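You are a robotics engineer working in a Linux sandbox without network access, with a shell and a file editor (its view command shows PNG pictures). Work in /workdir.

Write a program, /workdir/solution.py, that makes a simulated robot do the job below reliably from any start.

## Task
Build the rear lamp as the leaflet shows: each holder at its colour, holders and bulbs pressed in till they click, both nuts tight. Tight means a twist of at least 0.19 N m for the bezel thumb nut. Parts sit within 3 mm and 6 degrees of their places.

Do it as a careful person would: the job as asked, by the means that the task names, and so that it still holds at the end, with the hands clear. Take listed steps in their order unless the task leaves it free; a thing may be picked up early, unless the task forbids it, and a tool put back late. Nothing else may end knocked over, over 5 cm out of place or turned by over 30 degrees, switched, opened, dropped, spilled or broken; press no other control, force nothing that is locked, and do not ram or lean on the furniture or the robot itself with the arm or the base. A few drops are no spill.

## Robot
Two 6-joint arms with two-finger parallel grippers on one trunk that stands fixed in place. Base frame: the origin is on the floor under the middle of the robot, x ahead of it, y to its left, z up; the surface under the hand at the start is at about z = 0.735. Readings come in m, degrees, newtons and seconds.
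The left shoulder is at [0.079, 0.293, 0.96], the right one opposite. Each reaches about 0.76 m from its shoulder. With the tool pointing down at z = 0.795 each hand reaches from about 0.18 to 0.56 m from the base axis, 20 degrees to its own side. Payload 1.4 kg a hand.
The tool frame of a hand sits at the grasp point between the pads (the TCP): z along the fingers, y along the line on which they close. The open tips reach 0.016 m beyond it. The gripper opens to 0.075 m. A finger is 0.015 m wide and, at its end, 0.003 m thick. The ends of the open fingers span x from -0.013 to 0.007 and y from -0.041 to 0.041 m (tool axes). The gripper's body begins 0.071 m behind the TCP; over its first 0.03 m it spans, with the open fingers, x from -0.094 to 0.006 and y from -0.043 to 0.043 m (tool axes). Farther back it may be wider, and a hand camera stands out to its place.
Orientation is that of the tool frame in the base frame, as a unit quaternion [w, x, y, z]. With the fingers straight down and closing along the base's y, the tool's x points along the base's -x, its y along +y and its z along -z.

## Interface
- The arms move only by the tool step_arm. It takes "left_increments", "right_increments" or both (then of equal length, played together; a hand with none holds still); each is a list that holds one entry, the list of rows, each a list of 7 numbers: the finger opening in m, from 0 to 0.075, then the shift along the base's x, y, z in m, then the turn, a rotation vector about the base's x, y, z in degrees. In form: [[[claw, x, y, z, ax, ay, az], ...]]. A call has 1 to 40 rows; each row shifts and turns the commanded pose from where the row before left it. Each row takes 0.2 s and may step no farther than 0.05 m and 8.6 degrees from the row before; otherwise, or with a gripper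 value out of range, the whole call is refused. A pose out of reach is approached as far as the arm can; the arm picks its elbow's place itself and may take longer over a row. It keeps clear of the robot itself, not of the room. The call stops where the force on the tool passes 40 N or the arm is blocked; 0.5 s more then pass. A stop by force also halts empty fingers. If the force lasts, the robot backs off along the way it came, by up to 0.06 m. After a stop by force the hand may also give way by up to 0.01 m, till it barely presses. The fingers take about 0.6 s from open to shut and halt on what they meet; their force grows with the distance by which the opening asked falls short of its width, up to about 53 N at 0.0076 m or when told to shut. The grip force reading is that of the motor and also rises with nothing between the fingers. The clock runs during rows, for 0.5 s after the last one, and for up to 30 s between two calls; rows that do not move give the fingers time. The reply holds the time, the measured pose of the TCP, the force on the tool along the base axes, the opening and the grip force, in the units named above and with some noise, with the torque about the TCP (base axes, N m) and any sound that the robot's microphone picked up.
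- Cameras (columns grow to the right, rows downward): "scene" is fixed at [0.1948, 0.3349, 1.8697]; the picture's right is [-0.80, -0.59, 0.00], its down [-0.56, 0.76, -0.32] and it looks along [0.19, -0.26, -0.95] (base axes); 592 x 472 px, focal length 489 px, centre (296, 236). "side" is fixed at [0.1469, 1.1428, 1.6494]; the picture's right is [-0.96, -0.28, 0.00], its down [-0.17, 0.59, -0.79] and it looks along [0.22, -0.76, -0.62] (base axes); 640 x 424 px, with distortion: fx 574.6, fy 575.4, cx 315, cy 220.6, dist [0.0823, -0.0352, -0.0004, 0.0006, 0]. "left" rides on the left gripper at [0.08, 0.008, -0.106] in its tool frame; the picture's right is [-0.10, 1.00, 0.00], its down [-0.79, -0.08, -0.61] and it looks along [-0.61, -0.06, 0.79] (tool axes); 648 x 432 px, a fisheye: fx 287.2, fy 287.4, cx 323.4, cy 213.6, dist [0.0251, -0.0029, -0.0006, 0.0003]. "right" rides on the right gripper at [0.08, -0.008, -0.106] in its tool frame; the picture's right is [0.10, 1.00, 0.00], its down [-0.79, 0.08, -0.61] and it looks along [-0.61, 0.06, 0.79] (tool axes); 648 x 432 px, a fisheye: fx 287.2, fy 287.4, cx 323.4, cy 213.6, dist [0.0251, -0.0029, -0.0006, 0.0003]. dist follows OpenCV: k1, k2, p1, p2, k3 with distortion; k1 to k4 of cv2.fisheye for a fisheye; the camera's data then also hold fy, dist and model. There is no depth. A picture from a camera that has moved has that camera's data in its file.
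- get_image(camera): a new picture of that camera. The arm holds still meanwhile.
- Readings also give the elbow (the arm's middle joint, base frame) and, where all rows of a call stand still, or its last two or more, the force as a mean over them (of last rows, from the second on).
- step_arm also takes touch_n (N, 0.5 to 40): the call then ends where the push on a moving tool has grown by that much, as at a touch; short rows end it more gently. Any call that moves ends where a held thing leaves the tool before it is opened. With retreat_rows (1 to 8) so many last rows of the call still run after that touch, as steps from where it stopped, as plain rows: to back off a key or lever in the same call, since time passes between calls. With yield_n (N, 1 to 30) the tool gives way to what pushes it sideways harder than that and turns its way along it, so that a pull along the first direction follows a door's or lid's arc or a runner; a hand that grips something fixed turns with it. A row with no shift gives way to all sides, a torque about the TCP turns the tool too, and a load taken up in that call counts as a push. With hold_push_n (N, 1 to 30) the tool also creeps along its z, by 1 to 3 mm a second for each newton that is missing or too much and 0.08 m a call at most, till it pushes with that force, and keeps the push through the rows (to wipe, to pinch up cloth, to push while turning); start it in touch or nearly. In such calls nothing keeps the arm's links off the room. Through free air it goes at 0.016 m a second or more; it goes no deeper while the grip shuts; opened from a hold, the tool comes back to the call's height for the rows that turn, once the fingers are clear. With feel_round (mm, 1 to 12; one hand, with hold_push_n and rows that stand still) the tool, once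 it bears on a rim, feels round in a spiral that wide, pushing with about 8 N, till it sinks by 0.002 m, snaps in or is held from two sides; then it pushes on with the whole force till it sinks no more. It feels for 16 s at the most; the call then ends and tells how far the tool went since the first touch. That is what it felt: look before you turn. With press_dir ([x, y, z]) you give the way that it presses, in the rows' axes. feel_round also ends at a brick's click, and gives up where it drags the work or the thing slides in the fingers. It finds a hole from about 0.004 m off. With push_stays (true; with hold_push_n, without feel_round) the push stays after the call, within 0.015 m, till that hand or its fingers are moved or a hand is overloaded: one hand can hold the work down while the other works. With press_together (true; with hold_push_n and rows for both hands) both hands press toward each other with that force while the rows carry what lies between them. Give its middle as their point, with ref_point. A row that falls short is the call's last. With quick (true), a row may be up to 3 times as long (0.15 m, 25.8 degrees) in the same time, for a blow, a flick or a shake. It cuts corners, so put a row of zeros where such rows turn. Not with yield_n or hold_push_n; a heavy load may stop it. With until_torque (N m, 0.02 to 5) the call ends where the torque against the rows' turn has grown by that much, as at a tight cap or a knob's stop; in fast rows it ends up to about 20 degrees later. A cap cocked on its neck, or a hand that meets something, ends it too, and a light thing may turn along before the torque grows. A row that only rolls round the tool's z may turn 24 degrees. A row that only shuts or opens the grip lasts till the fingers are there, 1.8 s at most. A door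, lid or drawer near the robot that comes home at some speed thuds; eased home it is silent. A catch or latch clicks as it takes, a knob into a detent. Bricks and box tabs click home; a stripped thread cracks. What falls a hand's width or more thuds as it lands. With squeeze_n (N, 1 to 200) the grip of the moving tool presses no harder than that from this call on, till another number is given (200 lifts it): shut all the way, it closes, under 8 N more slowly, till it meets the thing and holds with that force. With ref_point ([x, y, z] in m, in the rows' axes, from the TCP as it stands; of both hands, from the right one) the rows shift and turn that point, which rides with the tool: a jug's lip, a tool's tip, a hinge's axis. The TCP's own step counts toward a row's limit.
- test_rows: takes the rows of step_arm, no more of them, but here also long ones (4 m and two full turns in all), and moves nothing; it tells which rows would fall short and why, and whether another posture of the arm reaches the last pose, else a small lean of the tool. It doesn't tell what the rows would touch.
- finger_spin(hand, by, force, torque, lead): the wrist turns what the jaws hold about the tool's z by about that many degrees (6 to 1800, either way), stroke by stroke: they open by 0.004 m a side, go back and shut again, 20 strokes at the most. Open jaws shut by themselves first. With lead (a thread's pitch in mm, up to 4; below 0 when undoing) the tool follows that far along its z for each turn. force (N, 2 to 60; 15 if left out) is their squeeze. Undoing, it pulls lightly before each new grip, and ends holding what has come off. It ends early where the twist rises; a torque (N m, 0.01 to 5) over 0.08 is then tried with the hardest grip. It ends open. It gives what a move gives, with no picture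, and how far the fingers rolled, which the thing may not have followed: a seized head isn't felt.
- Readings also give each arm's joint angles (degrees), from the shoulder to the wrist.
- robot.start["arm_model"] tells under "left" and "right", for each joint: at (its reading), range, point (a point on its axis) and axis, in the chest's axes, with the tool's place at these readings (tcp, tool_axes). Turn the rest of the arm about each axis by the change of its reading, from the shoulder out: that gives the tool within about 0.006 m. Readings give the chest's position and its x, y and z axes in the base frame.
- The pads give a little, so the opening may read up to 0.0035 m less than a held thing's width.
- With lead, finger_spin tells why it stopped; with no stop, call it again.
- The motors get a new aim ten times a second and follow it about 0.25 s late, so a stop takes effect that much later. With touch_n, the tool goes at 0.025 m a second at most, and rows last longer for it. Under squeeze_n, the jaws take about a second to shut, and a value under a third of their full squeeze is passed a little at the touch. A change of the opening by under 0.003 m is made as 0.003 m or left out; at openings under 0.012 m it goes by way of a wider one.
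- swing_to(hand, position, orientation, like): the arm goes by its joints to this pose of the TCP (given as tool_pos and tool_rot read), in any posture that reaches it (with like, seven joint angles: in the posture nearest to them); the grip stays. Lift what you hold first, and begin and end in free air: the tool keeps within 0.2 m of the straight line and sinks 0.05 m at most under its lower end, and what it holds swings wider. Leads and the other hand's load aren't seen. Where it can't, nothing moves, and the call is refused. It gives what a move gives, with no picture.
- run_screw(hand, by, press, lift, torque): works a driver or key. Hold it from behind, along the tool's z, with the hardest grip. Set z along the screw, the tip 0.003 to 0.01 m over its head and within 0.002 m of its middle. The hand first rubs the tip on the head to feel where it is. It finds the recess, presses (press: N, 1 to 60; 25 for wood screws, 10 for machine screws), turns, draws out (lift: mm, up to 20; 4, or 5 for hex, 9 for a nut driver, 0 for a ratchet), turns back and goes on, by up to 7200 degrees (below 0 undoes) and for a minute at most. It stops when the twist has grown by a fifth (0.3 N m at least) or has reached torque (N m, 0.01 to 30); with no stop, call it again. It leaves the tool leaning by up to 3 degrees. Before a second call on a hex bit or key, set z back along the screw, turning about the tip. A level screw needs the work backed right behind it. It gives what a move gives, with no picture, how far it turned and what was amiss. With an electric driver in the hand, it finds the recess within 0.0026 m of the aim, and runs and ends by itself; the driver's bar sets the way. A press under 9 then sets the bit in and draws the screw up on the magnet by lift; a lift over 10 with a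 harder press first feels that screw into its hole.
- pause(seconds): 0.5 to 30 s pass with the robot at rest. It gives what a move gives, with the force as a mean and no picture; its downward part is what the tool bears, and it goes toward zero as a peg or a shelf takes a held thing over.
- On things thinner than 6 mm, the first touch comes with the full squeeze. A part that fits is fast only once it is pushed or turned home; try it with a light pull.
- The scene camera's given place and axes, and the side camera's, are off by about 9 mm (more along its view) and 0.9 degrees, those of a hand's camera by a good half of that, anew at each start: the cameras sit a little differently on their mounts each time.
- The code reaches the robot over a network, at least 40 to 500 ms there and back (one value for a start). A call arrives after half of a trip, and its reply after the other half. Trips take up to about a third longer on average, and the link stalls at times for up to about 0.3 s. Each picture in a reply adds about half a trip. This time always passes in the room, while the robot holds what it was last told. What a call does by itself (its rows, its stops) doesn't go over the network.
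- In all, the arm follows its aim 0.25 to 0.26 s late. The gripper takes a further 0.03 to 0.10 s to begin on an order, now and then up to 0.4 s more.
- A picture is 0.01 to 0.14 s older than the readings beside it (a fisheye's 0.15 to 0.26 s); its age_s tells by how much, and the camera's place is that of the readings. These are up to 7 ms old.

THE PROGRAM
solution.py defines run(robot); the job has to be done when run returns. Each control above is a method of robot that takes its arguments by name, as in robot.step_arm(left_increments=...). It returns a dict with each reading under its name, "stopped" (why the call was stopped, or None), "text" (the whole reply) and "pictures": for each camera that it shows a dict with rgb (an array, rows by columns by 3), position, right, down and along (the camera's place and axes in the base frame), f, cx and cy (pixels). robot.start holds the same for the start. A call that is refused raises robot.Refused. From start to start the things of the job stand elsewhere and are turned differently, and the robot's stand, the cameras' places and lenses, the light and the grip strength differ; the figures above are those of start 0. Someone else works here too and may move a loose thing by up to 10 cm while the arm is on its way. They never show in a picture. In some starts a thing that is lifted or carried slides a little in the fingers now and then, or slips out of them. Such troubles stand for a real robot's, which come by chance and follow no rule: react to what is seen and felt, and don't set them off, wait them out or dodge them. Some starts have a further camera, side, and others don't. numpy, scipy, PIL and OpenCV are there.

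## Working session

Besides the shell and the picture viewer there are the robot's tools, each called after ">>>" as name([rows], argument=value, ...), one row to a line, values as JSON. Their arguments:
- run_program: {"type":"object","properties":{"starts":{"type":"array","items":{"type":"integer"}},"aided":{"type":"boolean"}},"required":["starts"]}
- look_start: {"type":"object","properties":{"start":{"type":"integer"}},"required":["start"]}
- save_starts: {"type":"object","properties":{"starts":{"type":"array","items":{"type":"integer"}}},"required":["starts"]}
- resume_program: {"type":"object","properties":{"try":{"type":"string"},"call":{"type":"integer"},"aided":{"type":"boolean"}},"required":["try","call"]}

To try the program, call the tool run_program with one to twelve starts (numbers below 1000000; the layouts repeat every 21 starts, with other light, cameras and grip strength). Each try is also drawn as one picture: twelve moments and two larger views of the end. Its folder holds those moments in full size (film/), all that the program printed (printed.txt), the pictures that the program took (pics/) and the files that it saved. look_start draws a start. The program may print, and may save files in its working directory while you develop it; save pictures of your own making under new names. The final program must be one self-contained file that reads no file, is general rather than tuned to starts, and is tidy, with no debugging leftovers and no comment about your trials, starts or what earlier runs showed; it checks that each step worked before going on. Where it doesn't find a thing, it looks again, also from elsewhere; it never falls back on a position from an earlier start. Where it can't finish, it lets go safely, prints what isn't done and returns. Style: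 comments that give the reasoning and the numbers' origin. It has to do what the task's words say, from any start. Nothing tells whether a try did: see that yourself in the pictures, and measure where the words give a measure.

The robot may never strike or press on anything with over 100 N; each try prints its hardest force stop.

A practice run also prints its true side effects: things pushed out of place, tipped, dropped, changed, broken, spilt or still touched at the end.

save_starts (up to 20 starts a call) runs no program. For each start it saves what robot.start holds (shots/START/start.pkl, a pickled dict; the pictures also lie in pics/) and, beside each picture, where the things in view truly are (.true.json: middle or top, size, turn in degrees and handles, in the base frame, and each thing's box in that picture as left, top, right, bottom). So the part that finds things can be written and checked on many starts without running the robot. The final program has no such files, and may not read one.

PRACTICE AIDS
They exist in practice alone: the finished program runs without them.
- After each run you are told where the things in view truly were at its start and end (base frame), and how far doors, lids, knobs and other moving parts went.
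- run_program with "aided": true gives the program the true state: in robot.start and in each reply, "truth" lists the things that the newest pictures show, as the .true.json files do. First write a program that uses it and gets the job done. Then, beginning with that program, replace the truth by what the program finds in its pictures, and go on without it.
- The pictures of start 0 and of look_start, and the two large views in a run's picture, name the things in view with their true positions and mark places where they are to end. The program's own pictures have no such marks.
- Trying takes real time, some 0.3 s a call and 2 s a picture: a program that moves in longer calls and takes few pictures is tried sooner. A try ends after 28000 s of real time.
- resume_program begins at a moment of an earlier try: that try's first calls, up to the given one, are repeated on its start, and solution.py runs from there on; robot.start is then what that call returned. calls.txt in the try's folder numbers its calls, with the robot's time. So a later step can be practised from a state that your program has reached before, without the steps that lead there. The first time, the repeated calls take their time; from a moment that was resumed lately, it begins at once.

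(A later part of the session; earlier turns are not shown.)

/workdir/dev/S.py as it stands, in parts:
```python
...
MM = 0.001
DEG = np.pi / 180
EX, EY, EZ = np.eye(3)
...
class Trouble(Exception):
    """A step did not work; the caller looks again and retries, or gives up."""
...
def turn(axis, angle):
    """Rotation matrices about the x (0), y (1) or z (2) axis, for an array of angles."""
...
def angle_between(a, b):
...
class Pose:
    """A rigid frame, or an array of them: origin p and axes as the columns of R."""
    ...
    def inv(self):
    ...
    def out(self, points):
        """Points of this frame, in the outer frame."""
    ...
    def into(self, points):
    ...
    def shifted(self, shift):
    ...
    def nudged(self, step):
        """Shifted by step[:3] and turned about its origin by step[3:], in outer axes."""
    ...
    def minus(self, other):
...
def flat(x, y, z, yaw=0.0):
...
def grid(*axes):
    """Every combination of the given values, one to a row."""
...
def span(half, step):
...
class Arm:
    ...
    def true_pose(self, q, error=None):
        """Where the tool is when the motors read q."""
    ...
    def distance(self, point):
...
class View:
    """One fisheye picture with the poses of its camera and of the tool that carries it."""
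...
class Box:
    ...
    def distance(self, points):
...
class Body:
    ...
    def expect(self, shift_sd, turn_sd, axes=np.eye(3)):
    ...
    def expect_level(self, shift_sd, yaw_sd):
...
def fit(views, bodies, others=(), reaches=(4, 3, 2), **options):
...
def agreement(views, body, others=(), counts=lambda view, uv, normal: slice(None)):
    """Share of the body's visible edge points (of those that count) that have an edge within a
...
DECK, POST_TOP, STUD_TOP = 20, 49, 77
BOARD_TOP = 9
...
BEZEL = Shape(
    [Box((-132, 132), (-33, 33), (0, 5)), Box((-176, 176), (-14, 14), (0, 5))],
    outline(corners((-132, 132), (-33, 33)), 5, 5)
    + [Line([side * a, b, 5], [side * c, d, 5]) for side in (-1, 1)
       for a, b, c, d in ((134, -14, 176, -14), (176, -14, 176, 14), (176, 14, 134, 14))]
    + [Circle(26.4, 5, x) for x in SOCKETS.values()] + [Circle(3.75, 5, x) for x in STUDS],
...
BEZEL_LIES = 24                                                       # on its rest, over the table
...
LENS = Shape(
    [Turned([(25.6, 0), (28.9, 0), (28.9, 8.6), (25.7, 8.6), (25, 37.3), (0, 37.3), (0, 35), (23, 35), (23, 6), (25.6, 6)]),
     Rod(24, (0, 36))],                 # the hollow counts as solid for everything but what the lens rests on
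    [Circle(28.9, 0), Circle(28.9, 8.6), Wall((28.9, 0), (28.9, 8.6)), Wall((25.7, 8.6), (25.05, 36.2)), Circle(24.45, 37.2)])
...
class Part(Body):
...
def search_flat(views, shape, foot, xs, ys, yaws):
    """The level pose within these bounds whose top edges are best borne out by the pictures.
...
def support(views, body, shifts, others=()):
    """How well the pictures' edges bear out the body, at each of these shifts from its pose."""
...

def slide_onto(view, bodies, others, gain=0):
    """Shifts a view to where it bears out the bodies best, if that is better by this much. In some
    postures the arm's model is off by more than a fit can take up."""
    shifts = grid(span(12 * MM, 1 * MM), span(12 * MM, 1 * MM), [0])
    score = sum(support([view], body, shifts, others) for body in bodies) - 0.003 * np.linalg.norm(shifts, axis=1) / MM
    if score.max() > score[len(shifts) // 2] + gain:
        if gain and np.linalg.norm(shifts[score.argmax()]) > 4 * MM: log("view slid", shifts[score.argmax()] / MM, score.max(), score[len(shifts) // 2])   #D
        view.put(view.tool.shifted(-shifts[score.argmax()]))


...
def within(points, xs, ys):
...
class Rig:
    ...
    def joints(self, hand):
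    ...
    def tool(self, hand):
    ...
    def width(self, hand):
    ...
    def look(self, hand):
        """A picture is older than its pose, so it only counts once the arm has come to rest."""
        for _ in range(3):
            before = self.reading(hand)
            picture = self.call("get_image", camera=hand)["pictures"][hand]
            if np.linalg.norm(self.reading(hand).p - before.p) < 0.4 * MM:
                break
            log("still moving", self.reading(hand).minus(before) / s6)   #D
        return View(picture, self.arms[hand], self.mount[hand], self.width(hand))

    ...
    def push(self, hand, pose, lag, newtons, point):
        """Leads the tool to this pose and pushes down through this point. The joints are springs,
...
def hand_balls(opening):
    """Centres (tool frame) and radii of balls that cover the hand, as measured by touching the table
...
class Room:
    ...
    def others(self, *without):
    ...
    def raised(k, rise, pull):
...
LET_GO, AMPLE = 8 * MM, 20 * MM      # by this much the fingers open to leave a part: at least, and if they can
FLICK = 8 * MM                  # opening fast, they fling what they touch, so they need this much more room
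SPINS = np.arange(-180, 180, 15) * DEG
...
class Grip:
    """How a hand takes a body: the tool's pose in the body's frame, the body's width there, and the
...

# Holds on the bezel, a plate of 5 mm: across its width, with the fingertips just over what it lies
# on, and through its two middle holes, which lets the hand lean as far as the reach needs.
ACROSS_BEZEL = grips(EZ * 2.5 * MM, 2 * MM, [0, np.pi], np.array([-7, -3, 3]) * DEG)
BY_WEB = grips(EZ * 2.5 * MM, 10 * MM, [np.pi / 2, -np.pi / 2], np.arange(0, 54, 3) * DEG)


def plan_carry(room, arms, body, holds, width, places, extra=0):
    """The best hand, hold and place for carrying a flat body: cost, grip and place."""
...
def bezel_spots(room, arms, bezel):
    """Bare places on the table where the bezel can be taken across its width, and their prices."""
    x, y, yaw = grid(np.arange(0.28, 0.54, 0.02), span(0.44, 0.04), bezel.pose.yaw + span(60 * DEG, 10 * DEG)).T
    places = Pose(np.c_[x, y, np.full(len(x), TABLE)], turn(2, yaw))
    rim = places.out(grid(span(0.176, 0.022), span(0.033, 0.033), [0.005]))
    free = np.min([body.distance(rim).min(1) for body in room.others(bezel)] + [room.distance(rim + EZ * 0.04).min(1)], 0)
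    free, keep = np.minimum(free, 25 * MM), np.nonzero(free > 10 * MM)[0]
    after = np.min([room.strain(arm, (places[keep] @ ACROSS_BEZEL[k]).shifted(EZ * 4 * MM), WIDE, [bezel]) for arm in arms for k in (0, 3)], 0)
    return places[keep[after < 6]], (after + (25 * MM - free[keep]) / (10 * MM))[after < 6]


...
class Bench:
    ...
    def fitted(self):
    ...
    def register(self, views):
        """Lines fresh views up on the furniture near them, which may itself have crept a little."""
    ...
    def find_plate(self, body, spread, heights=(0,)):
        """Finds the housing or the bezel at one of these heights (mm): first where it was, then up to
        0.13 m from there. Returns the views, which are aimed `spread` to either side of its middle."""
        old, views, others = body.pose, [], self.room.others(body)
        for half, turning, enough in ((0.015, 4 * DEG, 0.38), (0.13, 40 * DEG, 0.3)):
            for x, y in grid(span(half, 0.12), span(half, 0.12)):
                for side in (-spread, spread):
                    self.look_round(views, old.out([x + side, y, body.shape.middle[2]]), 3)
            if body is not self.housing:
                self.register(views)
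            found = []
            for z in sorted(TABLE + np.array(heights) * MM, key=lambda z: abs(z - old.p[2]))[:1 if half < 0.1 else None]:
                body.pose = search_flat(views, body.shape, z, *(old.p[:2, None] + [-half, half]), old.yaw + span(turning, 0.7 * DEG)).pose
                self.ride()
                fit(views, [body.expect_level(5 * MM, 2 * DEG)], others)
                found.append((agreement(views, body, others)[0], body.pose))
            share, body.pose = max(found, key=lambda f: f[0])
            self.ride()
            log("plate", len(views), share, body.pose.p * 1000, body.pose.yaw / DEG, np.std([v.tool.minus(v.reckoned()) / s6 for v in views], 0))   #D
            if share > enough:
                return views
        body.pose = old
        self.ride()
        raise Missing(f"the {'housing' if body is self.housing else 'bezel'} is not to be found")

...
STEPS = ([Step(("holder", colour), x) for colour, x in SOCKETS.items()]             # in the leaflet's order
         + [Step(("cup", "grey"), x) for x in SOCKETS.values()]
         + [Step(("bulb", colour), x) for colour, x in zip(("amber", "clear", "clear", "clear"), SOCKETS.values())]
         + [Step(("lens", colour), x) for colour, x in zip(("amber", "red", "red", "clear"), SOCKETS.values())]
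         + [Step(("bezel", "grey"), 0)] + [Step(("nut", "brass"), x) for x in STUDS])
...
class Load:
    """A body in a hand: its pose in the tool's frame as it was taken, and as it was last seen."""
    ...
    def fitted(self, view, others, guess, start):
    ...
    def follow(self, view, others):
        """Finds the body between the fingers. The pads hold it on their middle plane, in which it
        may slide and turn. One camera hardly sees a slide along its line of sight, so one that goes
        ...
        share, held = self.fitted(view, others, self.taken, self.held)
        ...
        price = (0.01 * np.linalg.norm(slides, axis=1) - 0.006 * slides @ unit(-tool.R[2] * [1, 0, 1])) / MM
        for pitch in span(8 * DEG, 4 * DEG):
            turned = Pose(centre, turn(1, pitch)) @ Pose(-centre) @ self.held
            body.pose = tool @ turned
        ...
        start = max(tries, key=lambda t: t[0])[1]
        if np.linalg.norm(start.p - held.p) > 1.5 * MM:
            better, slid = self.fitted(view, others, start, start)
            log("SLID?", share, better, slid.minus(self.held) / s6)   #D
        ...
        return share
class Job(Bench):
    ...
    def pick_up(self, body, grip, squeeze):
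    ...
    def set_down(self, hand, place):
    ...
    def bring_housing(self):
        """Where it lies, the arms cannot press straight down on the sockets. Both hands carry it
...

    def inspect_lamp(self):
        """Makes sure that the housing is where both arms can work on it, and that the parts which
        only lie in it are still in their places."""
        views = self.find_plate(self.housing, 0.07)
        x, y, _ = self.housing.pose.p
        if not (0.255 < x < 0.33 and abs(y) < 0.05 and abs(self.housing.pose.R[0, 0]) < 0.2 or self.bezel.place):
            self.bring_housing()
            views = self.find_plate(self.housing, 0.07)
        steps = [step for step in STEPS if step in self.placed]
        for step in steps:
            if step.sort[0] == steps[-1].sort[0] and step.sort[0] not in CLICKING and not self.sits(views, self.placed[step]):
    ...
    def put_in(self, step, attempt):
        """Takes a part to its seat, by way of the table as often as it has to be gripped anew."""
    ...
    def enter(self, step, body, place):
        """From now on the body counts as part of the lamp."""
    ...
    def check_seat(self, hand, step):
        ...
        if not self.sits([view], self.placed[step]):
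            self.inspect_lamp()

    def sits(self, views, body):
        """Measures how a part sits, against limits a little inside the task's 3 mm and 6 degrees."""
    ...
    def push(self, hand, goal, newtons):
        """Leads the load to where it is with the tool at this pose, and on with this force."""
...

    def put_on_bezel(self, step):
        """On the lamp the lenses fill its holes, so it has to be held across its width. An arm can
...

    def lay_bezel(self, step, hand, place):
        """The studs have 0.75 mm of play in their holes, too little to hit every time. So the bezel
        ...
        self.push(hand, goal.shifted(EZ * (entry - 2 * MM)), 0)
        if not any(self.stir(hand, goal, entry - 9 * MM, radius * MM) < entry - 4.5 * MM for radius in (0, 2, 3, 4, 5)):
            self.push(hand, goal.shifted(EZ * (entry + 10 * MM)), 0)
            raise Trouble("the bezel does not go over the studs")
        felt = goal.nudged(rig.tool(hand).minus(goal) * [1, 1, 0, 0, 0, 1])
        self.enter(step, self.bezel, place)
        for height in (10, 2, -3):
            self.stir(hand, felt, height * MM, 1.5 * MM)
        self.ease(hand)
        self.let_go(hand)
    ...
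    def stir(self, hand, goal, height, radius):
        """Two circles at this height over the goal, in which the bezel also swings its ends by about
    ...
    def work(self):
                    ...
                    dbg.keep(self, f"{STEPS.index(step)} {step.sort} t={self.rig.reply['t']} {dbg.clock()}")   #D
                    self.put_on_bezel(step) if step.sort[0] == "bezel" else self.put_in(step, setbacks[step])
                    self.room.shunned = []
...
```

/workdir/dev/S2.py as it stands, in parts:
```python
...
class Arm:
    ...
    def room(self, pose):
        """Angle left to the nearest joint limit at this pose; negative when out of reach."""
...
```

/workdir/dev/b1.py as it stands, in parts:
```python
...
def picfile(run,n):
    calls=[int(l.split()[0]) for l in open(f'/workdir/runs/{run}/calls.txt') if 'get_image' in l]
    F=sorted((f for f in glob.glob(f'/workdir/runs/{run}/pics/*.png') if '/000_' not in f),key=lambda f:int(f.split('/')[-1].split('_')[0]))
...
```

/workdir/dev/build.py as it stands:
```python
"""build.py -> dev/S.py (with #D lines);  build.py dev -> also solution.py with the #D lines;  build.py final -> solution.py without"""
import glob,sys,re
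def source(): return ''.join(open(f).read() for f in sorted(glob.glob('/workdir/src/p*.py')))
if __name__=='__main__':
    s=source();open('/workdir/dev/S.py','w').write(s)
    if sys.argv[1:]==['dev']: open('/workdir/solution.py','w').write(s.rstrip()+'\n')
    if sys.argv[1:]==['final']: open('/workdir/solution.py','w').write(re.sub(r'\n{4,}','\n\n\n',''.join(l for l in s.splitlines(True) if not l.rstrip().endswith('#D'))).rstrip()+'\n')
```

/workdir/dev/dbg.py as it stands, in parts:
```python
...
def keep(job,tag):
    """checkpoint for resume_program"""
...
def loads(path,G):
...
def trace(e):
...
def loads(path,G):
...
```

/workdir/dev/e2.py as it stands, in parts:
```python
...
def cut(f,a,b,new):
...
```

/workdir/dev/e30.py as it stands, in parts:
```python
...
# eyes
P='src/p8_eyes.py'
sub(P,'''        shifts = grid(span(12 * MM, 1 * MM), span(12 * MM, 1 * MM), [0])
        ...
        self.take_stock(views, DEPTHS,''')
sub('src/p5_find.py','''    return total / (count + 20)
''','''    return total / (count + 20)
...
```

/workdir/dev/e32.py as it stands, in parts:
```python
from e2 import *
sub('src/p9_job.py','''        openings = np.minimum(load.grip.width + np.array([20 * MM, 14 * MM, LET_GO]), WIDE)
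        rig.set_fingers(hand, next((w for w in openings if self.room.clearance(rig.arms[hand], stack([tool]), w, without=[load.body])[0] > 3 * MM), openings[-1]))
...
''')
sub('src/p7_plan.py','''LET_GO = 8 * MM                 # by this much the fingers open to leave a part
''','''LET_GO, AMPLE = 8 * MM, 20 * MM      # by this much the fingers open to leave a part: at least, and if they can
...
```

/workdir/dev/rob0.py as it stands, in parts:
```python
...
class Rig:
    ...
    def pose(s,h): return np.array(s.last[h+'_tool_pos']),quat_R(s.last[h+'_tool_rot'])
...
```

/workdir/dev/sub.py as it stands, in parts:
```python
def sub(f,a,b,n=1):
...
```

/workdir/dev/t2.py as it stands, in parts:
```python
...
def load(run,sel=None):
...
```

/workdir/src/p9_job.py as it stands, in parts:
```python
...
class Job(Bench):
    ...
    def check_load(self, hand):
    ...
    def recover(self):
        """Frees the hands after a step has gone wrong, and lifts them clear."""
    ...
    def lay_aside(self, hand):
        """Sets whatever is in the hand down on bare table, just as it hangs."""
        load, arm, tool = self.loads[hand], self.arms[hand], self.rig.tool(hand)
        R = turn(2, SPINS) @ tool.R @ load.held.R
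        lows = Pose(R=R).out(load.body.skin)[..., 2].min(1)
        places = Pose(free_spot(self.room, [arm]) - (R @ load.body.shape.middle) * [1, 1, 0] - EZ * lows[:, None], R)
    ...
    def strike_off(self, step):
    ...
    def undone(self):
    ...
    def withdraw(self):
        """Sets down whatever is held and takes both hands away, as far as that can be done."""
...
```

```bash
cd /workdir/dev; cat > c4.py <<'E'
import S,dbg,sys,glob,re
from S import *
S.log=lambda *a:None
rows=[]
for r in sorted(glob.glob('/workdir/runs/03[69]_*')):
  L=open(r+'/out.txt').read().split('\n');J={}
  for l in open(r+'/joints.txt'):
    m=re.match(r"\[(\d+)\] (.) .*inv \[(.*?)\]",l)
    if m: J[int(m[1])]=(m[2],np.array(m[3].split(),float)*DEG)
  ck=None
  for l in L:
    m=re.match(r"\[(\d+)\] checkpoint (\d+) ",l)
    if m: ck=m[1]
    m=re.match(r"\[(\d+)\] SEAT \('(lens)', '(\w+)'\) (-?\d+) 1 ",l)
    if not m: continue
    job=dbg.loads(f'{r}/ck/{ck}.pkl',vars(S));n=int(m[1])
    k=max(i for i in J if i<n)-1
    h,q=J[k];arm=job.arms['left' if h=='l' else 'right'];t=arm.true_pose(q)
    N=[b for b in job.fitted() if b.shape is LENS and abs(b.place.p[0]/MM-int(m[4]))>5]
    if not N: continue
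    g=lambda w:min((b.distance(t.out(hand_balls(w)[0]))-hand_balls(w)[1]).min() for b in N)/MM
    rows.append((g(.0644),r[-3:],n,m[4],h,'row angle',round(np.arccos(abs(t.R[:,1]@job.housing.pose.R[:,0]))/DEG),'tilt',round(np.arcsin(t.R[2,0])/DEG),[round(g(.0504+w*MM),1).item() for w in (0,8,14,20,24.6)]))
for r in sorted(rows): print(*r[1:])
E
python3 c4.py | head -40
```

```text
247 1481 102 l row angle 0 tilt -1 [7.0, 3.3, 0.5, -1.5, -2.7]
248 1090 102 l row angle 60 tilt -46 [1.8, 2.0, 1.8, 1.8, 2.1]
250 1507 34 l row angle 15 tilt 0 [8.5, 4.9, 2.5, 0.2, -1.6]
247 1394 -34 l row angle 15 tilt 2 [9.8, 5.8, 2.9, 0.7, -1.4]
231 1136 102 l row angle 30 tilt -21 [7.2, 4.6, 3.0, 1.6, 0.9]
246 1061 -34 l row angle 45 tilt -30 [4.2, 3.4, 3.1, 2.9, 2.9]
239 1134 -34 l row angle 60 tilt 1 [3.3, 3.2, 3.3, 3.2, 3.2]
250 1027 -34 l row angle 15 tilt 1 [9.8, 6.2, 3.4, 0.6, -0.6]
235 1073 102 l row angle 60 tilt -45 [3.7, 3.7, 3.7, 3.7, 3.8]
230 1031 102 l row angle 15 tilt -1 [10.2, 6.6, 4.0, 1.4, -0.4]
230 996 34 l row angle 45 tilt -35 [5.5, 4.6, 4.2, 4.0, 3.9]
236 1128 -34 l row angle 75 tilt -45 [4.8, 4.8, 4.8, 4.8, 4.8]
239 1216 102 l row angle 90 tilt 0 [4.8, 4.8, 4.8, 4.8, 4.8]
245 980 -34 l row angle 45 tilt -29 [6.2, 5.5, 4.9, 4.5, 4.2]
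237 994 -34 l row angle 75 tilt -46 [5.0, 5.0, 5.0, 5.0, 5.0]
247 1434 34 l row angle 60 tilt -35 [5.1, 5.1, 5.1, 5.1, 5.1]
234 1013 -34 l row angle 60 tilt -1 [5.2, 5.2, 5.2, 5.2, 5.2]
238 1215 34 r row angle 90 tilt 21 [3.7, 5.3, 5.3, 5.3, 5.3]
244 1132 34 l row angle 60 tilt -35 [5.4, 5.4, 5.4, 5.4, 5.4]
248 1054 34 l row angle 45 tilt -24 [8.2, 6.5, 5.5, 4.7, 4.3]
231 1062 -34 l row angle 61 tilt -35 [5.6, 5.6, 5.6, 5.6, 5.6]
233 971 -34 l row angle 59 tilt -35 [5.6, 5.6, 5.6, 5.6, 5.6]
230 946 -34 l row angle 60 tilt -36 [5.7, 5.7, 5.7, 5.7, 5.7]
245 1053 102 l row angle 60 tilt -39 [5.7, 5.8, 5.7, 5.7, 5.8]
234 1050 34 l row angle 60 tilt -29 [5.9, 5.9, 5.9, 5.9, 5.9]
235 1026 34 l row angle 60 tilt -34 [5.9, 5.9, 5.9, 5.9, 5.9]
246 1131 102 l row angle 15 tilt -1 [12.5, 8.7, 5.9, 3.2, 1.4]
232 1109 -34 l row angle 60 tilt 1 [6.1, 6.1, 6.1, 6.1, 6.1]
233 1022 34 l row angle 45 tilt -24 [8.1, 6.9, 6.2, 5.6, 5.4]
230 1376 34 r row angle 45 tilt -27 [7.7, 6.8, 6.3, 6.0, 5.9]
238 1088 34 l row angle 45 tilt -25 [7.9, 7.1, 6.3, 5.5, 5.3]
245 1014 34 l row angle 61 tilt -39 [6.7, 6.7, 6.7, 6.7, 6.7]
244 1080 -34 l row angle 60 tilt -35 [6.7, 6.7, 6.7, 6.7, 6.7]
238 1127 102 l row angle 45 tilt -26 [9.0, 8.1, 7.3, 6.9, 6.8]
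232 1143 34 l row angle 61 tilt -26 [7.6, 7.6, 7.6, 7.6, 7.6]
250 1062 34 l row angle 30 tilt 0 [13.1, 10.4, 8.5, 6.7, 5.6]
237 1033 34 l row angle 46 tilt -25 [10.2, 9.7, 9.0, 8.4, 8.2]
236 1438 102 l row angle 30 tilt 0 [14.7, 12.1, 10.4, 8.8, 7.9]
250 1097 102 l row angle 45 tilt -22 [12.0, 11.2, 10.6, 10.0, 9.9]
248 1017 -34 l row angle 29 tilt 10 [15.6, 13.0, 11.0, 9.0, 7.6]
```

```bash
cd /workdir; grep -n "class View" -A48 src/p2_view.py; ls runs/039_start237/pics | head -8; cat runs/039_start237/pics/$(ls runs/039_start237/pics | grep -v true | grep json | tail -1); ls runs/039_start237/ck | sort -n | tr '\n' ' '; grep -n "def resume" -A28 dev/dbg.py
```

```text
57:class View:
58-    """One fisheye picture with the poses of its camera and of the tool that carries it."""
59-
60-    def __init__(self, picture, arm, mount, opening):
61-        self.arm, self.mount, self.opening = arm, mount, opening
62-        self.rgb = picture["rgb"]
63-        self.focal = np.array([picture["f"], picture.get("fy", picture["f"])])
64-        self.centre = np.array([picture["cx"], picture["cy"]])
65-        self.dist = np.array(picture["dist"], float)
66-        u, _, vt = np.linalg.svd(np.array([picture["right"], picture["down"], picture["along"]], float).T)
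67-        self.q = arm.inverse(Pose(picture["position"], u @ vt) @ RECKONED_MOUNT[arm.hand].inv())
68-        self.cache = {}
69-        self.put(self.reckoned())
70-
71-    def reckoned(self, change=0.0):
72-        """The tool's pose by the arm's error model."""
73-        return self.arm.true_pose(self.q, self.arm.error + change)
74-
75-    def put(self, tool):
76-        self.tool, self.camera = tool, tool @ self.mount
77-
78-    def pixel(self, local):
79-        """Pixels of points given in the camera's own frame (OpenCV's fisheye model)."""
80-        r = np.hypot(local[..., 0], local[..., 1]) + 1e-12
81-        angle = np.arctan2(r, local[..., 2])
82-        bent = angle * (1 + angle ** 2 * np.polyval(self.dist[::-1], angle ** 2))
83-        return local[..., :2] * (bent / r)[..., None] * self.focal + self.centre
84-
85-    def project(self, points):
86-        return self.pixel(self.camera.into(points))
87-
88-    def ray(self, uv):
89-        d = (uv - self.centre) / self.focal
90-        angle = bent = np.linalg.norm(d, axis=-1) + 1e-12
91-        for _ in range(5):
92-            angle = bent / (1 + angle ** 2 * np.polyval(self.dist[::-1], angle ** 2))
93-        return np.concatenate([d * (np.sin(angle) / bent)[..., None], np.cos(angle)[..., None]], -1) @ self.camera.R.T
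94-
95-    def on_level(self, uv, z):
96-        d = self.ray(uv)
97-        return self.camera.p + d * ((z - self.camera.p[2]) / np.minimum(d[..., 2], -1e-3))[..., None]
98-
99-    def in_picture(self, points, border=6):
100-        uv = self.project(points)
101-        size = np.array(self.rgb.shape[1::-1])
102-        disc = np.linalg.norm(uv - self.centre, axis=-1) < 0.485 * size[0] - border      # the lens's round image
103-        return disc & np.all((uv > border) & (uv < size - 1 - border), -1)
104-
105-    def behind_hand(self, points, margin=1.5 * MM):
000_left.json
000_left.png
000_right.json
000_right.png
000_scene.json
000_scene.png
000_side.json
000_side.png
{"position": [0.5954, 0.5235, 0.9265], "right": [0.9813, -0.1924, 0.0132], "down": [-0.179, -0.8832, 0.4334], "along": [-0.0717, -0.4276, -0.9011], "f": 287.2, "cx": 323.4, "cy": 213.6, "fy": 287.4, "dist": [0.0251, -0.0029, -0.0006, 0.0003], "model": "fisheye", "age_s": 0.226}151.pkl 211.pkl 254.pkl 291.pkl 386.pkl 436.pkl 476.pkl 512.pkl 561.pkl 614.pkl 662.pkl 778.pkl 824.pkl 918.pkl 958.pkl 994.pkl 1033.pkl 1083.pkl 1117.pkl 1216.pkl 1362.pkl 1454.pkl 1508.pkl 1797.pkl 2103.pkl 46:def resume(job,robot):
47-    """if /workdir/tmp/resume names a checkpoint, and this is a resumed try, go on from it"""
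48-    if robot.start['t']>1 and os.path.exists('/workdir/tmp/resume'):
49-        p=open('/workdir/tmp/resume').read().strip();job=loads(p,type(job).__init__.__globals__);job.rig.robot=robot;job.rig.reply=robot.start;N[0]=int(os.path.basename(p)[:-4])
50-    return job
51-def experiment(job,G):
52-    if job.rig.robot.start['t']>1 and os.path.exists('/workdir/tmp/exp.py'):
53-        G['job']=job;exec(open('/workdir/tmp/exp.py').read(),G);return True
54-def stock(views,bodies,wanted,xs,ys,hints,G):
55-    if '/runs/' not in os.getcwd(): return
56-    os.makedirs('stock',exist_ok=True);C=[v.cache for v in views]
57-    for v in views: v.cache={}
58-    open(f'stock/{N[0]}.pkl','wb').write(dumps((views,wanted,bodies,xs,ys,hints),G))
59-    for v,c in zip(views,C): v.cache=c
60-TRUTH=[None]
61-_heard=heard
62-def heard(r,control):
63-    _heard(r,control)
64-    if r.get('truth'): TRUTH[0]=r['truth']
65-def truth(body,tool):
66-    T=TRUTH[0]
67-    if not T: return ''
68-    T=T['things'] if isinstance(T,dict) else T
69-    m=body.pose.out(body.kind.middle) if hasattr(body,'kind') else body.middle
70-    t=min(T,key=lambda t:np.linalg.norm(np.array(t['centre'])-m));d=np.array(t['centre'])-m
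71-    if np.linalg.norm(d)>0.035: return ''
72-    return f"TRUE d {np.round(d*1000,1)} tilt {t.get('tilt')} mine {np.degrees(np.arccos(min(1,body.pose.axis[2]))):.1f}"
73-def nuts():
74-    T=TRUTH[0]
```

```bash
cd /workdir; cp -r src tmp/src_bak_039; cd dev; cat > ed40.py <<'E'
from e2 import *
J='src/p9_job.py'
sub(J,"        for pitch in span(8 * DEG, 4 * DEG):\n","        for pitch in span(8 * DEG, (1 if body.shape is BEZEL else 4) * DEG):\n")
sub(J,"        if np.linalg.norm(start.p - held.p) > 1.5 * MM:\n","        if np.linalg.norm(start.p - held.p) > 1.5 * MM or body.shape is BEZEL:\n")
sub(J,'''    def inspect_lamp(self):
        """Makes sure that the housing is where both arms can work on it, and that the parts which
        only lie in it are still in their places."""
        views = self.find_plate(self.housing, 0.07)
        x, y, _ = self.housing.pose.p
        if not (0.255 < x < 0.33 and abs(y) < 0.05 and abs(self.housing.pose.R[0, 0]) < 0.2 or self.bezel.place):
            self.bring_housing()
            views = self.find_plate(self.housing, 0.07)
        steps = [step for step in STEPS if step in self.placed]
''','''    def find_lamp(self):
        """Makes sure that the housing is where both arms can work on it. Returns views of it."""
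        views = self.find_plate(self.housing, 0.07)
        x, y, _ = self.housing.pose.p
        if 0.255 < x < 0.33 and abs(y) < 0.05 and abs(self.housing.pose.R[0, 0]) < 0.2 or self.bezel.place:
            return views
        self.bring_housing()
        return self.find_plate(self.housing, 0.07)

    def inspect_lamp(self):
        """Checks the lamp's top layer, if its parts only lie in their places."""
        views, steps = self.find_lamp(), [step for step in STEPS if step in self.placed]
''')
cut(J,"    def put_on_bezel(self, step):","    def lay_bezel(self, step, hand, place):",'''    def put_on_bezel(self, step, attempt):
        """On the lamp the lenses fill its holes, so it has to be held across its width. An arm can
        do that only near by: from the rest it is first fetched by its middle web. If it has come
        down askew on the lamp, it is taken to bare table, so that the lenses can be checked."""
        bezel, arms = self.bezel, self.arms.values()
        for _ in range(3):
            self.find_plate(bezel, 0.1, (0, BOARD_TOP, BEZEL_LIES, 36, POST_TOP, 63, STUD_TOP))
            seats = self.housing.pose @ flat(0, 0, POST_TOP * MM) @ Pose(np.zeros((2, 3)), turn(2, [0, np.pi]))
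            if np.linalg.norm(bezel.pose.p - seats.p[0]) < 2.5 * MM:          # it has fallen into its seat
                return self.enter(step, bezel, self.housing.pose.inv() @ bezel.pose)
            on_lamp = within(self.housing.pose.into(bezel.pose.out(bezel.skin)), (-0.18, 0.18), (-0.048, 0.048)).any()
            cost, grip, place = plan_carry(self.room, arms, bezel, *ACROSS_BEZEL, seats)
            log("across", cost, on_lamp)   #D
            if cost < 8 and not on_lamp:
                place = self.housing.pose.inv() @ place
                if attempt:
                    self.inspect_lamp()
                self.pick_up(bezel, grip, 200)
                return self.lay_bezel(step, grip.hand, place)
            holds = ACROSS_BEZEL if on_lamp and np.isfinite(cost) else BY_WEB
            _, grip, place = plan_carry(self.room, arms, bezel, *holds, *bezel_spots(self.room, arms, bezel))
            log("web", _, place and place.p, place and place.yaw / DEG)   #D
            if grip is None:
                break
            self.pick_up(bezel, grip, 200)
            self.set_down(grip.hand, place)
            dbg.keep(self, "bezel staged")   #D
        raise Trouble("the bezel cannot be gripped")

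''')
sub(J,'''        if not any(self.stir(hand, goal, entry - 9 * MM, radius * MM) < entry - 4.5 * MM for radius in (0, 2, 3, 4, 5)):
            self.push(hand, goal.shifted(EZ * (entry + 10 * MM)), 0)
            raise Trouble("the bezel does not go over the studs")
        felt = goal.nudged(rig.tool(hand).minus(goal) * [1, 1, 0, 0, 0, 1])
        self.enter(step, self.bezel, place)
        for height in (10, 2, -3):
            self.stir(hand, felt, height * MM, 1.5 * MM)
''','''        sunk = any(self.stir(hand, goal, entry - 9 * MM, radius * MM) < entry - 4.5 * MM for radius in (0, 2, 3, 4, 5))
        felt = goal.nudged(rig.tool(hand).minus(goal) * [1, 1, 0, 0, 0, 1])
        if not (sunk and all(self.stir(hand, felt, height * MM, 1.5 * MM) < (height + 9) * MM for height in (10, 2, -3))):
            self.push(hand, felt.shifted(EZ * (entry + 10 * MM)), 0)
            raise Trouble("the bezel does not go down over the studs")
        self.enter(step, self.bezel, place)
''')
sub(J,'''                    self.inspect_lamp()
                    inspected = step.sort[0]
''','''                    self.find_lamp() if step.sort[0] == "bezel" and setbacks[step] else self.inspect_lamp()
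                    inspected = step.sort[0]
''')
sub(J,'''self.put_on_bezel(step) if step.sort[0] == "bezel" else self.put_in(step, setbacks[step])''','''(self.put_on_bezel if step.sort[0] == "bezel" else self.put_in)(step, setbacks[step])''')
P='src/p7_plan.py'
sub(P,"np.array([-7, -3, 3]) * DEG)\n","np.array([-7, -3, 3]) * DEG), 66 * MM\n")
sub(P,"np.arange(0, 54, 3) * DEG)\n","np.arange(0, 54, 3) * DEG), 18 * MM\n")
sub(P,"ACROSS_BEZEL[k])","ACROSS_BEZEL[0][k])")
sub(P,"# Holds on the bezel, a plate of 5 mm: across its width, with the fingertips just over what it lies\n# on, and through its two middle holes, which lets the hand lean as far as the reach needs.",
 "# Holds on the bezel, a plate of 5 mm, with their widths: right across it, the fingertips just over what\n# it lies on, and through its two middle holes, which lets the hand lean as far as the reach needs.")
sub(P,"# opening fast, they fling what they touch, so they need this much more room","# they open fast and the parts are light, so they get this much more room")
E='src/p8_eyes.py'
sub(E,'''                found.append((agreement(views, body, others)[0], body.pose))
            share, body.pose = max(found, key=lambda f: f[0])
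''','''                found.append((agreement(views, body, others)[0], body.pose))
            share, body.pose = max(found, key=lambda f: f[0])
            if body is self.bezel and share < 0.75:              # lying flat, it gets about 0.85
                share, body.pose = max((share, body.pose), search_sloping(views, body, others), key=lambda f: f[0])
''')
sub('src/p5_find.py',"def slide_onto(view",'''def search_sloping(views, body, others):
    """How well, and at which pose near its level one, a long body shows as lying with one end raised."""
    level, tries = body.pose, []
    shifts = grid(span(8 * MM, 4 * MM), span(6 * MM, 3 * MM), span(12 * MM, 3 * MM)) @ level.R.T
    near = sorted(views, key=lambda view: np.linalg.norm(view.camera.p - level.p))[:8]
    for slope in span(14 * DEG, 1 * DEG):
        body.pose = level @ Pose(R=turn(1, slope))
        score = support(near, body, shifts)
        tries.append((score.max(), body.pose.shifted(shifts[score.argmax()])))
    body.pose = max(tries, key=lambda t: t[0])[1]
    fit(views, [body.expect([3 * MM] * 3, [3 * DEG] * 3)], others)
    return agreement(views, body, others)[0] * (angle_between(body.pose.axis, EZ) > 1 * DEG), body.pose


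def slide_onto(view''')
E
cd /workdir; grep -n "def within" -A4 src/*.py; cat dev/e2.py; cd dev; python3 ed40.py && cd .. && python3 dev/build.py && cd dev && cat > c5.py <<'E'
import S,dbg,sys,json,time
from S import *
from b1 import picfile
run='039_start237'
job=dbg.loads(f'/workdir/runs/{run}/ck/1216.pkl',vars(S))
calls=[int(l.split()[0]) for l in open(f'/workdir/runs/{run}/calls.txt') if 'get_image' in l]
def view(n,op=.075):
    f=picfile(run,n);p=json.load(open(f[:-4]+'.json'));p['rgb']=cv2.imread(f)[...,::-1].copy();h='left' if 'left' in f else 'right'
    return View(p,job.arms[h],job.rig.mount[h],op)
b=job.bezel;O=job.room.others(b)
sh=lambda P:(P.p.round(4)*1000,round(P.yaw/DEG,2),(np.arcsin(P.R[2,:2])/DEG).round(2))
for a,z,P in ((1217,1262,flat(.39315,.28397,.744,-107.67*DEG)),(1295,1306,job.housing.pose@flat(0,0,.049))):
    V=[view(n) for n in calls if a<=n<=z];job.register(V)
    b.pose=search_flat(V,BEZEL,P.p[2],*(P.p[:2,None]+[-.015,.015]),P.yaw+span(4*DEG,.7*DEG)).pose
    fit(V,[b.expect_level(5*MM,2*DEG)],O);print('level',agreement(V,b,O),sh(b.pose))
    t=time.time();s,p=search_sloping(V,b,O);print('slope',s,sh(p),time.time()-t)
V=[view(n,.0658) for n in (1276,1279,1281)]
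P=flat(.39315,.28397,.744,-107.67*DEG)
H=ACROSS_BEZEL[0];k=np.argmin([np.linalg.norm(V[0].tool.minus(P@H[k])[3:]) for k in range(6)])
L=Load(b,Grip('left',H[k],.066,.075),H[k].inv(),None)
for v in V: print(L.follow(v,job.fitted()),sh(b.pose))
E
python3 c5.py; grep -h "plate" ../runs/03[69]*/out.txt | sed -e 's/  */ /g' | awk '{if ($6+0>750 || ($5+0>150) || ($5+0<-150)) print $4}' | sort | tr '\n' ' '
```

```text
src/p5b_parts.py:90:def within(points, xs, ys):
src/p5b_parts.py-91-    return (points[..., 0] > xs[0]) & (points[..., 0] < xs[1]) & (points[..., 1] > ys[0]) & (points[..., 1] < ys[1])
src/p5b_parts.py-92-
src/p5b_parts.py-93-
src/p5b_parts.py-94-def unclaimed(points, bodies):
from sub import sub
def cut(f,a,b,new):
    f='/workdir/src/'+f;s=open(f).read();i=s.index(a);j=s.index(b,i) if b else len(s);open(f,'w').write(s[:i]+new+s[j:])Traceback (most recent call last):
  File "/workdir/dev/ed40.py", line 27, in <module>
    cut(J,"    def put_on_bezel(self, step):","    def lay_bezel(self, step, hand, place):",'''    def put_on_bezel(self, step, attempt):
    ~~~^^^^^^^^^^^^^^^^^^^^^^^^^^^^^^^^^^^^^^^^^^^^^^^^^^^^^^^^^^^^^^^^^^^^^^^^^^^^^^^^^^^^^^^^^^^^^^^^^^^^^^^^^^^^^^^^^^^^^^^^^^^^^^^^^^
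            """On the lamp the lenses fill its holes, so it has to be held across its width. An arm can
            ^^^^^^^^^^^^^^^^^^^^^^^^^^^^^^^^^^^^^^^^^^^^^^^^^^^^^^^^^^^^^^^^^^^^^^^^^^^^^^^^^^^^^^^^^^^
    ...<26 lines>...
    
    
    ''')
    ^^^^
  File "/workdir/dev/e2.py", line 3, in cut
    f='/workdir/src/'+f;s=open(f).read();i=s.index(a);j=s.index(b,i) if b else len(s);open(f,'w').write(s[:i]+new+s[j:])
                          ~~~~^^^
FileNotFoundError: [Errno 2] No such file or directory: '/workdir/src/src/p9_job.py'
python3.13: can't open file '/workdir/dev/c5.py': [Errno 2] No such file or directory
```

```bash
cd /workdir; cp tmp/src_bak_039/*.py src/; cd dev; sed -i "s/^cut(J,/cut('p9_job.py',/" ed40.py; python3 ed40.py && cd .. && python3 dev/build.py; cd /workdir/dev; cat > c5.py <<'E'
import S,dbg,sys,json,time
from S import *
from b1 import picfile
run='039_start237'
job=dbg.loads(f'/workdir/runs/{run}/ck/1216.pkl',vars(S))
calls=[int(l.split()[0]) for l in open(f'/workdir/runs/{run}/calls.txt') if 'get_image' in l]
def view(n,op=.075):
    f=picfile(run,n);p=json.load(open(f[:-4]+'.json'));p['rgb']=cv2.imread(f)[...,::-1].copy();h='left' if 'left' in f else 'right'
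    return View(p,job.arms[h],job.rig.mount[h],op)
b=job.bezel;O=job.room.others(b)
sh=lambda P:(P.p.round(4)*1000,round(P.yaw/DEG,2),(np.arcsin(P.R[2,:2])/DEG).round(2))
for a,z,P in ((1217,1262,flat(.39315,.28397,.744,-107.67*DEG)),(1295,1306,job.housing.pose@flat(0,0,.049))):
    V=[view(n) for n in calls if a<=n<=z];job.register(V)
    b.pose=search_flat(V,BEZEL,P.p[2],*(P.p[:2,None]+[-.015,.015]),P.yaw+span(4*DEG,.7*DEG)).pose
    fit(V,[b.expect_level(5*MM,2*DEG)],O);print('level',agreement(V,b,O),sh(b.pose))
    t=time.time();s,p=search_sloping(V,b,O);print('slope',s,sh(p),time.time()-t)
V=[view(n,.0658) for n in (1276,1279,1281)]
P=flat(.39315,.28397,.744,-107.67*DEG)
H=ACROSS_BEZEL[0];k=np.argmin([np.linalg.norm(V[0].tool.minus(P@H[k])[3:]) for k in range(6)])
L=Load(b,Grip('left',H[k],.066,.075),H[k].inv(),None)
for v in V: print(L.follow(v,job.fitted()),sh(b.pose))
E
python3 c5.py; grep -h "plate" ../runs/03[69]*/out.txt | sed -e 's/[][]/ /g' | awk '{if ($5+0>500 || $6+0>150 || $6+0<-150) print $4}' | sort | tr '\n' ' '
```

```text
level (np.float64(0.7314762585842108), 3701) (array([392.2, 284.2, 744. ]), np.float64(-108.07), array([ 0.01, -0.  ]))
slope 0.8672527133706801 (array([391.1, 283. , 749.3]), np.float64(-108.38), array([ 1.8 , -1.25])) 1.646677017211914
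level (np.float64(0.3843581189310414), 688) (array([303.7,  -5.1, 784. ]), np.float64(-92.2), array([-0., -0.]))
slope 0.4445015579854595 (array([300.9,  -0.3, 796.8]), np.float64(-91.58), array([-6.63, -0.79])) 1.2783482074737549
0.7994227958253667 (array([387.3, 284.9, 787.9]), np.float64(-108.36), array([ 2.42, -0.76]))
0.7419204747752298 (array([298.3,  -0.5, 829.6]), np.float64(-90.55), array([0.63, 0.3 ]))
0.7612368838909345 (array([298.3,   0.2, 819.3]), np.float64(-90.58), array([0.53, 0.66]))
0.13 0.22 0.23 0.23 0.23 0.23 0.24 0.24 0.24 0.24 0.25 0.26 0.26 0.28 0.28 0.67 0.75 0.76 0.77 0.80 0.82 0.82 0.83 0.83 0.83 0.84 0.84 0.84 0.85 0.85 0.85 0.85 0.87 0.87 0.87 0.88 0.88 0.88 0.88 0.88 0.89 0.90 0.90 0.90 0.92 0.92 0.92 
```

```bash
cd /workdir/dev; cat > ed41.py <<'E'
from e2 import *
J='src/p9_job.py'
sub('src/p5_find.py',"span(12 * MM, 3 * MM)) @ level.R.T","span(24 * MM, 3 * MM)) @ level.R.T")
sub(J,'''        """Sets whatever is in the hand down on bare table, just as it hangs."""
''','''        """Sets whatever is in the hand down on bare table, just as it hangs."""
        with suppress(Trouble):
            self.check_load(hand)
''')
E
python3 ed41.py; cd ..; python3 dev/build.py dev; cd dev; python3 c5.py; cd ..
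echo /workdir/runs/039_start237/ck/1362.pkl > tmp/resume
cat > tmp/exp.py <<'E'
lens=[b for b in job.room.bodies if getattr(b,'sort',None)==('lens','amber')]
job.room.bodies=job.room.others(*lens); job.enter(STEPS[12],Part(('lens','amber'),Pose()),flat(-0.102,0,0.040))
log('bezel',job.bezel.pose.p)
job.room.shunned=[]
for _ in range(3):
    try:
        job.recover(); job.put_on_bezel(STEPS[16],1); break
    except Trouble as t:
        log("TROUBLE",t); dbg.trace(t); job.strike_off(STEPS[16])
        if job.undone()[0]!=STEPS[16]: break
job.withdraw()
E
```

```text
level (np.float64(0.7314762585842108), 3701) (array([392.2, 284.2, 744. ]), np.float64(-108.07), array([ 0.01, -0.  ]))
slope 0.8672527133706801 (array([391.1, 283. , 749.3]), np.float64(-108.38), array([ 1.8 , -1.25])) 2.3710649013519287
level (np.float64(0.3843581189310414), 688) (array([303.7,  -5.1, 784. ]), np.float64(-92.2), array([-0., -0.]))
slope 0.40944359601953956 (array([298.3,  -1.2, 804.8]), np.float64(-92.14), array([-3.23, -0.19])) 1.7824552059173584
0.7994227958253667 (array([387.3, 284.9, 787.9]), np.float64(-108.36), array([ 2.42, -0.76]))
0.7419204747752298 (array([298.3,  -0.5, 829.6]), np.float64(-90.55), array([0.63, 0.3 ]))
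0.7612368838909345 (array([298.3,   0.2, 819.3]), np.float64(-90.58), array([0.53, 0.66]))
```

```bash
cd /workdir/dev; sed -n 1,11p c5.py > c6.py; cat >> c6.py <<'E'
V=[view(n) for n in calls if 1295<=n<=1306];job.register(V)
for z in (.799,.803,.807):
  for s in (5,6.7):
   for r in (-3,0,3):
    b.pose=flat(.2998,.0005,z,-90.75*DEG)@Pose(R=turn(1,s*DEG)@turn(0,r*DEG))
    fit(V,[b.expect([3*MM]*3,[3*DEG]*3)],O,(6,4,3,2));print(z,s,r,agreement(V,b,O),sh(b.pose))
E
python3 c6.py | sed -e 's/np.float64//g'
```

```text
0.799 5 -3 ((0.5421821595057581), 1113) (array([299.8,  -0.2, 799.7]), (-91.12), array([-5.58, -3.23]))
0.799 5 0 ((0.5254205385717007), 1106) (array([300. ,  -0.6, 799.9]), (-91.2), array([-5.27, -1.49]))
0.799 5 3 ((0.580114655826858), 1139) (array([300. ,  -0.5, 800.3]), (-91.11), array([-5.72,  0.49]))
0.799 6.7 -3 ((0.5996480169176718), 1098) (array([300.3,  -0.3, 799.8]), (-91.12), array([-5.96, -0.88]))
0.799 6.7 0 ((0.6112808558171552), 1108) (array([300.4,  -0.5, 800. ]), (-91.09), array([-6.07,  0.76]))
0.799 6.7 3 ((0.6877410330602212), 1144) (array([300.1,  -0.5, 800.7]), (-91.08), array([-6.33,  1.11]))
0.803 5 -3 ((0.6229891405030593), 1197) (array([300.2,  -0. , 801.6]), (-91.27), array([-5.85, -0.76]))
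0.803 5 0 ((0.602401041262406), 1204) (array([300.2,   0.2, 801.8]), (-91.1), array([-5.97,  0.52]))
0.803 5 3 ((0.6220406689834201), 1192) (array([300.2,   0.1, 801.5]), (-91.11), array([-6.14,  1.09]))
0.803 6.7 -3 ((0.6442069199424273), 1196) (array([300.1,   0.2, 801.5]), (-91.08), array([-6.23,  0.33]))
0.803 6.7 0 ((0.6503641084221422), 1188) (array([300.1,  -0.1, 801.2]), (-91.04), array([-6.39,  0.96]))
0.803 6.7 3 ((0.7065905455696244), 1165) (array([300. ,  -0.5, 801.4]), (-91.01), array([-6.43,  1.23]))
0.807 5 -3 ((0.4625693797456799), 1250) (array([300.1,   0.2, 804.2]), (-90.98), array([-4.9 , -1.32]))
0.807 5 0 ((0.43117803637960606), 1280) (array([300. ,   0.7, 805.3]), (-90.72), array([-4.92,  0.33]))
0.807 5 3 ((0.42681773482548047), 1289) (array([299.6,   0.2, 806. ]), (-90.9), array([-4.74,  1.75]))
0.807 6.7 -3 ((0.41306911118605544), 1258) (array([299.7,   0.3, 805. ]), (-91.04), array([-6.11, -1.95]))
0.807 6.7 0 ((0.44937593642024176), 1275) (array([299.5,   0.2, 805.9]), (-90.83), array([-6.65,  0.58]))
0.807 6.7 3 ((0.44682759958281315), 1285) (array([299.7,  -0. , 805.9]), (-90.82), array([-6.66,  2.81]))
```

```bash
cd /workdir/dev; cat > ed42.py <<'E'
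from e2 import *
cut('p5_find.py',"def search_sloping","def slide_onto",'''def search_sloping(views, body, others):
    """How well, and at which pose near its level one, a long body shows as lying with one end raised.
    It is turned about one axis at a time, and slid over a grid that gets finer and finer."""
    shifts = grid(span(8 * MM, 4 * MM), span(6 * MM, 3 * MM), span(24 * MM, 3 * MM)) @ body.pose.R.T
    near = sorted(views, key=lambda view: np.linalg.norm(view.camera.p - body.pose.p))[:8]
    for axis, most, step in ((1, 14, 1), (2, 3, 0.5), (1, 5, 0.5), (0, 9, 1.5), (2, 1.5, 0.3), (1, 3, 0.4)):
        start, tries = body.pose, []
        for angle in span(most * DEG, step * DEG):
            body.pose = start @ Pose(R=turn(axis, angle))
            score = support(near, body, shifts)
            tries.append((score.max(), body.pose.shifted(shifts[score.argmax()])))
        body.pose, shifts = max(tries, key=lambda t: t[0])[1], shifts * 0.75
    fit(views, [body.expect([3 * MM] * 3, [3 * DEG] * 3)], others)
    return agreement(views, body, others)[0] * (angle_between(body.pose.axis, EZ) > 1.5 * DEG), body.pose


''')
E
python3 ed42.py; cd ..; python3 dev/build.py dev; cd dev; python3 c5.py | sed -e 's/np.float64//g'
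```

```text
level ((0.7314762585842108), 3701) (array([392.2, 284.2, 744. ]), (-108.07), array([ 0.01, -0.  ]))
slope 0.9151323704721894 (array([390.5, 282.9, 749.7]), (-108.44), array([ 1.88, -1.25])) 8.225676536560059
level ((0.3843581189310414), 688) (array([303.7,  -5.1, 784. ]), (-92.2), array([-0., -0.]))
slope 0.7763294172635025 (array([300.3,  -0.6, 801.2]), (-91.12), array([-6.34,  0.9 ])) 6.062368631362915
0.7994227958253667 (array([387.3, 284.9, 787.9]), (-108.36), array([ 2.42, -0.76]))
0.7419204747752298 (array([298.3,  -0.5, 829.6]), (-90.55), array([0.63, 0.3 ]))
0.7612368838909345 (array([298.3,   0.2, 819.3]), (-90.58), array([0.53, 0.66]))
```

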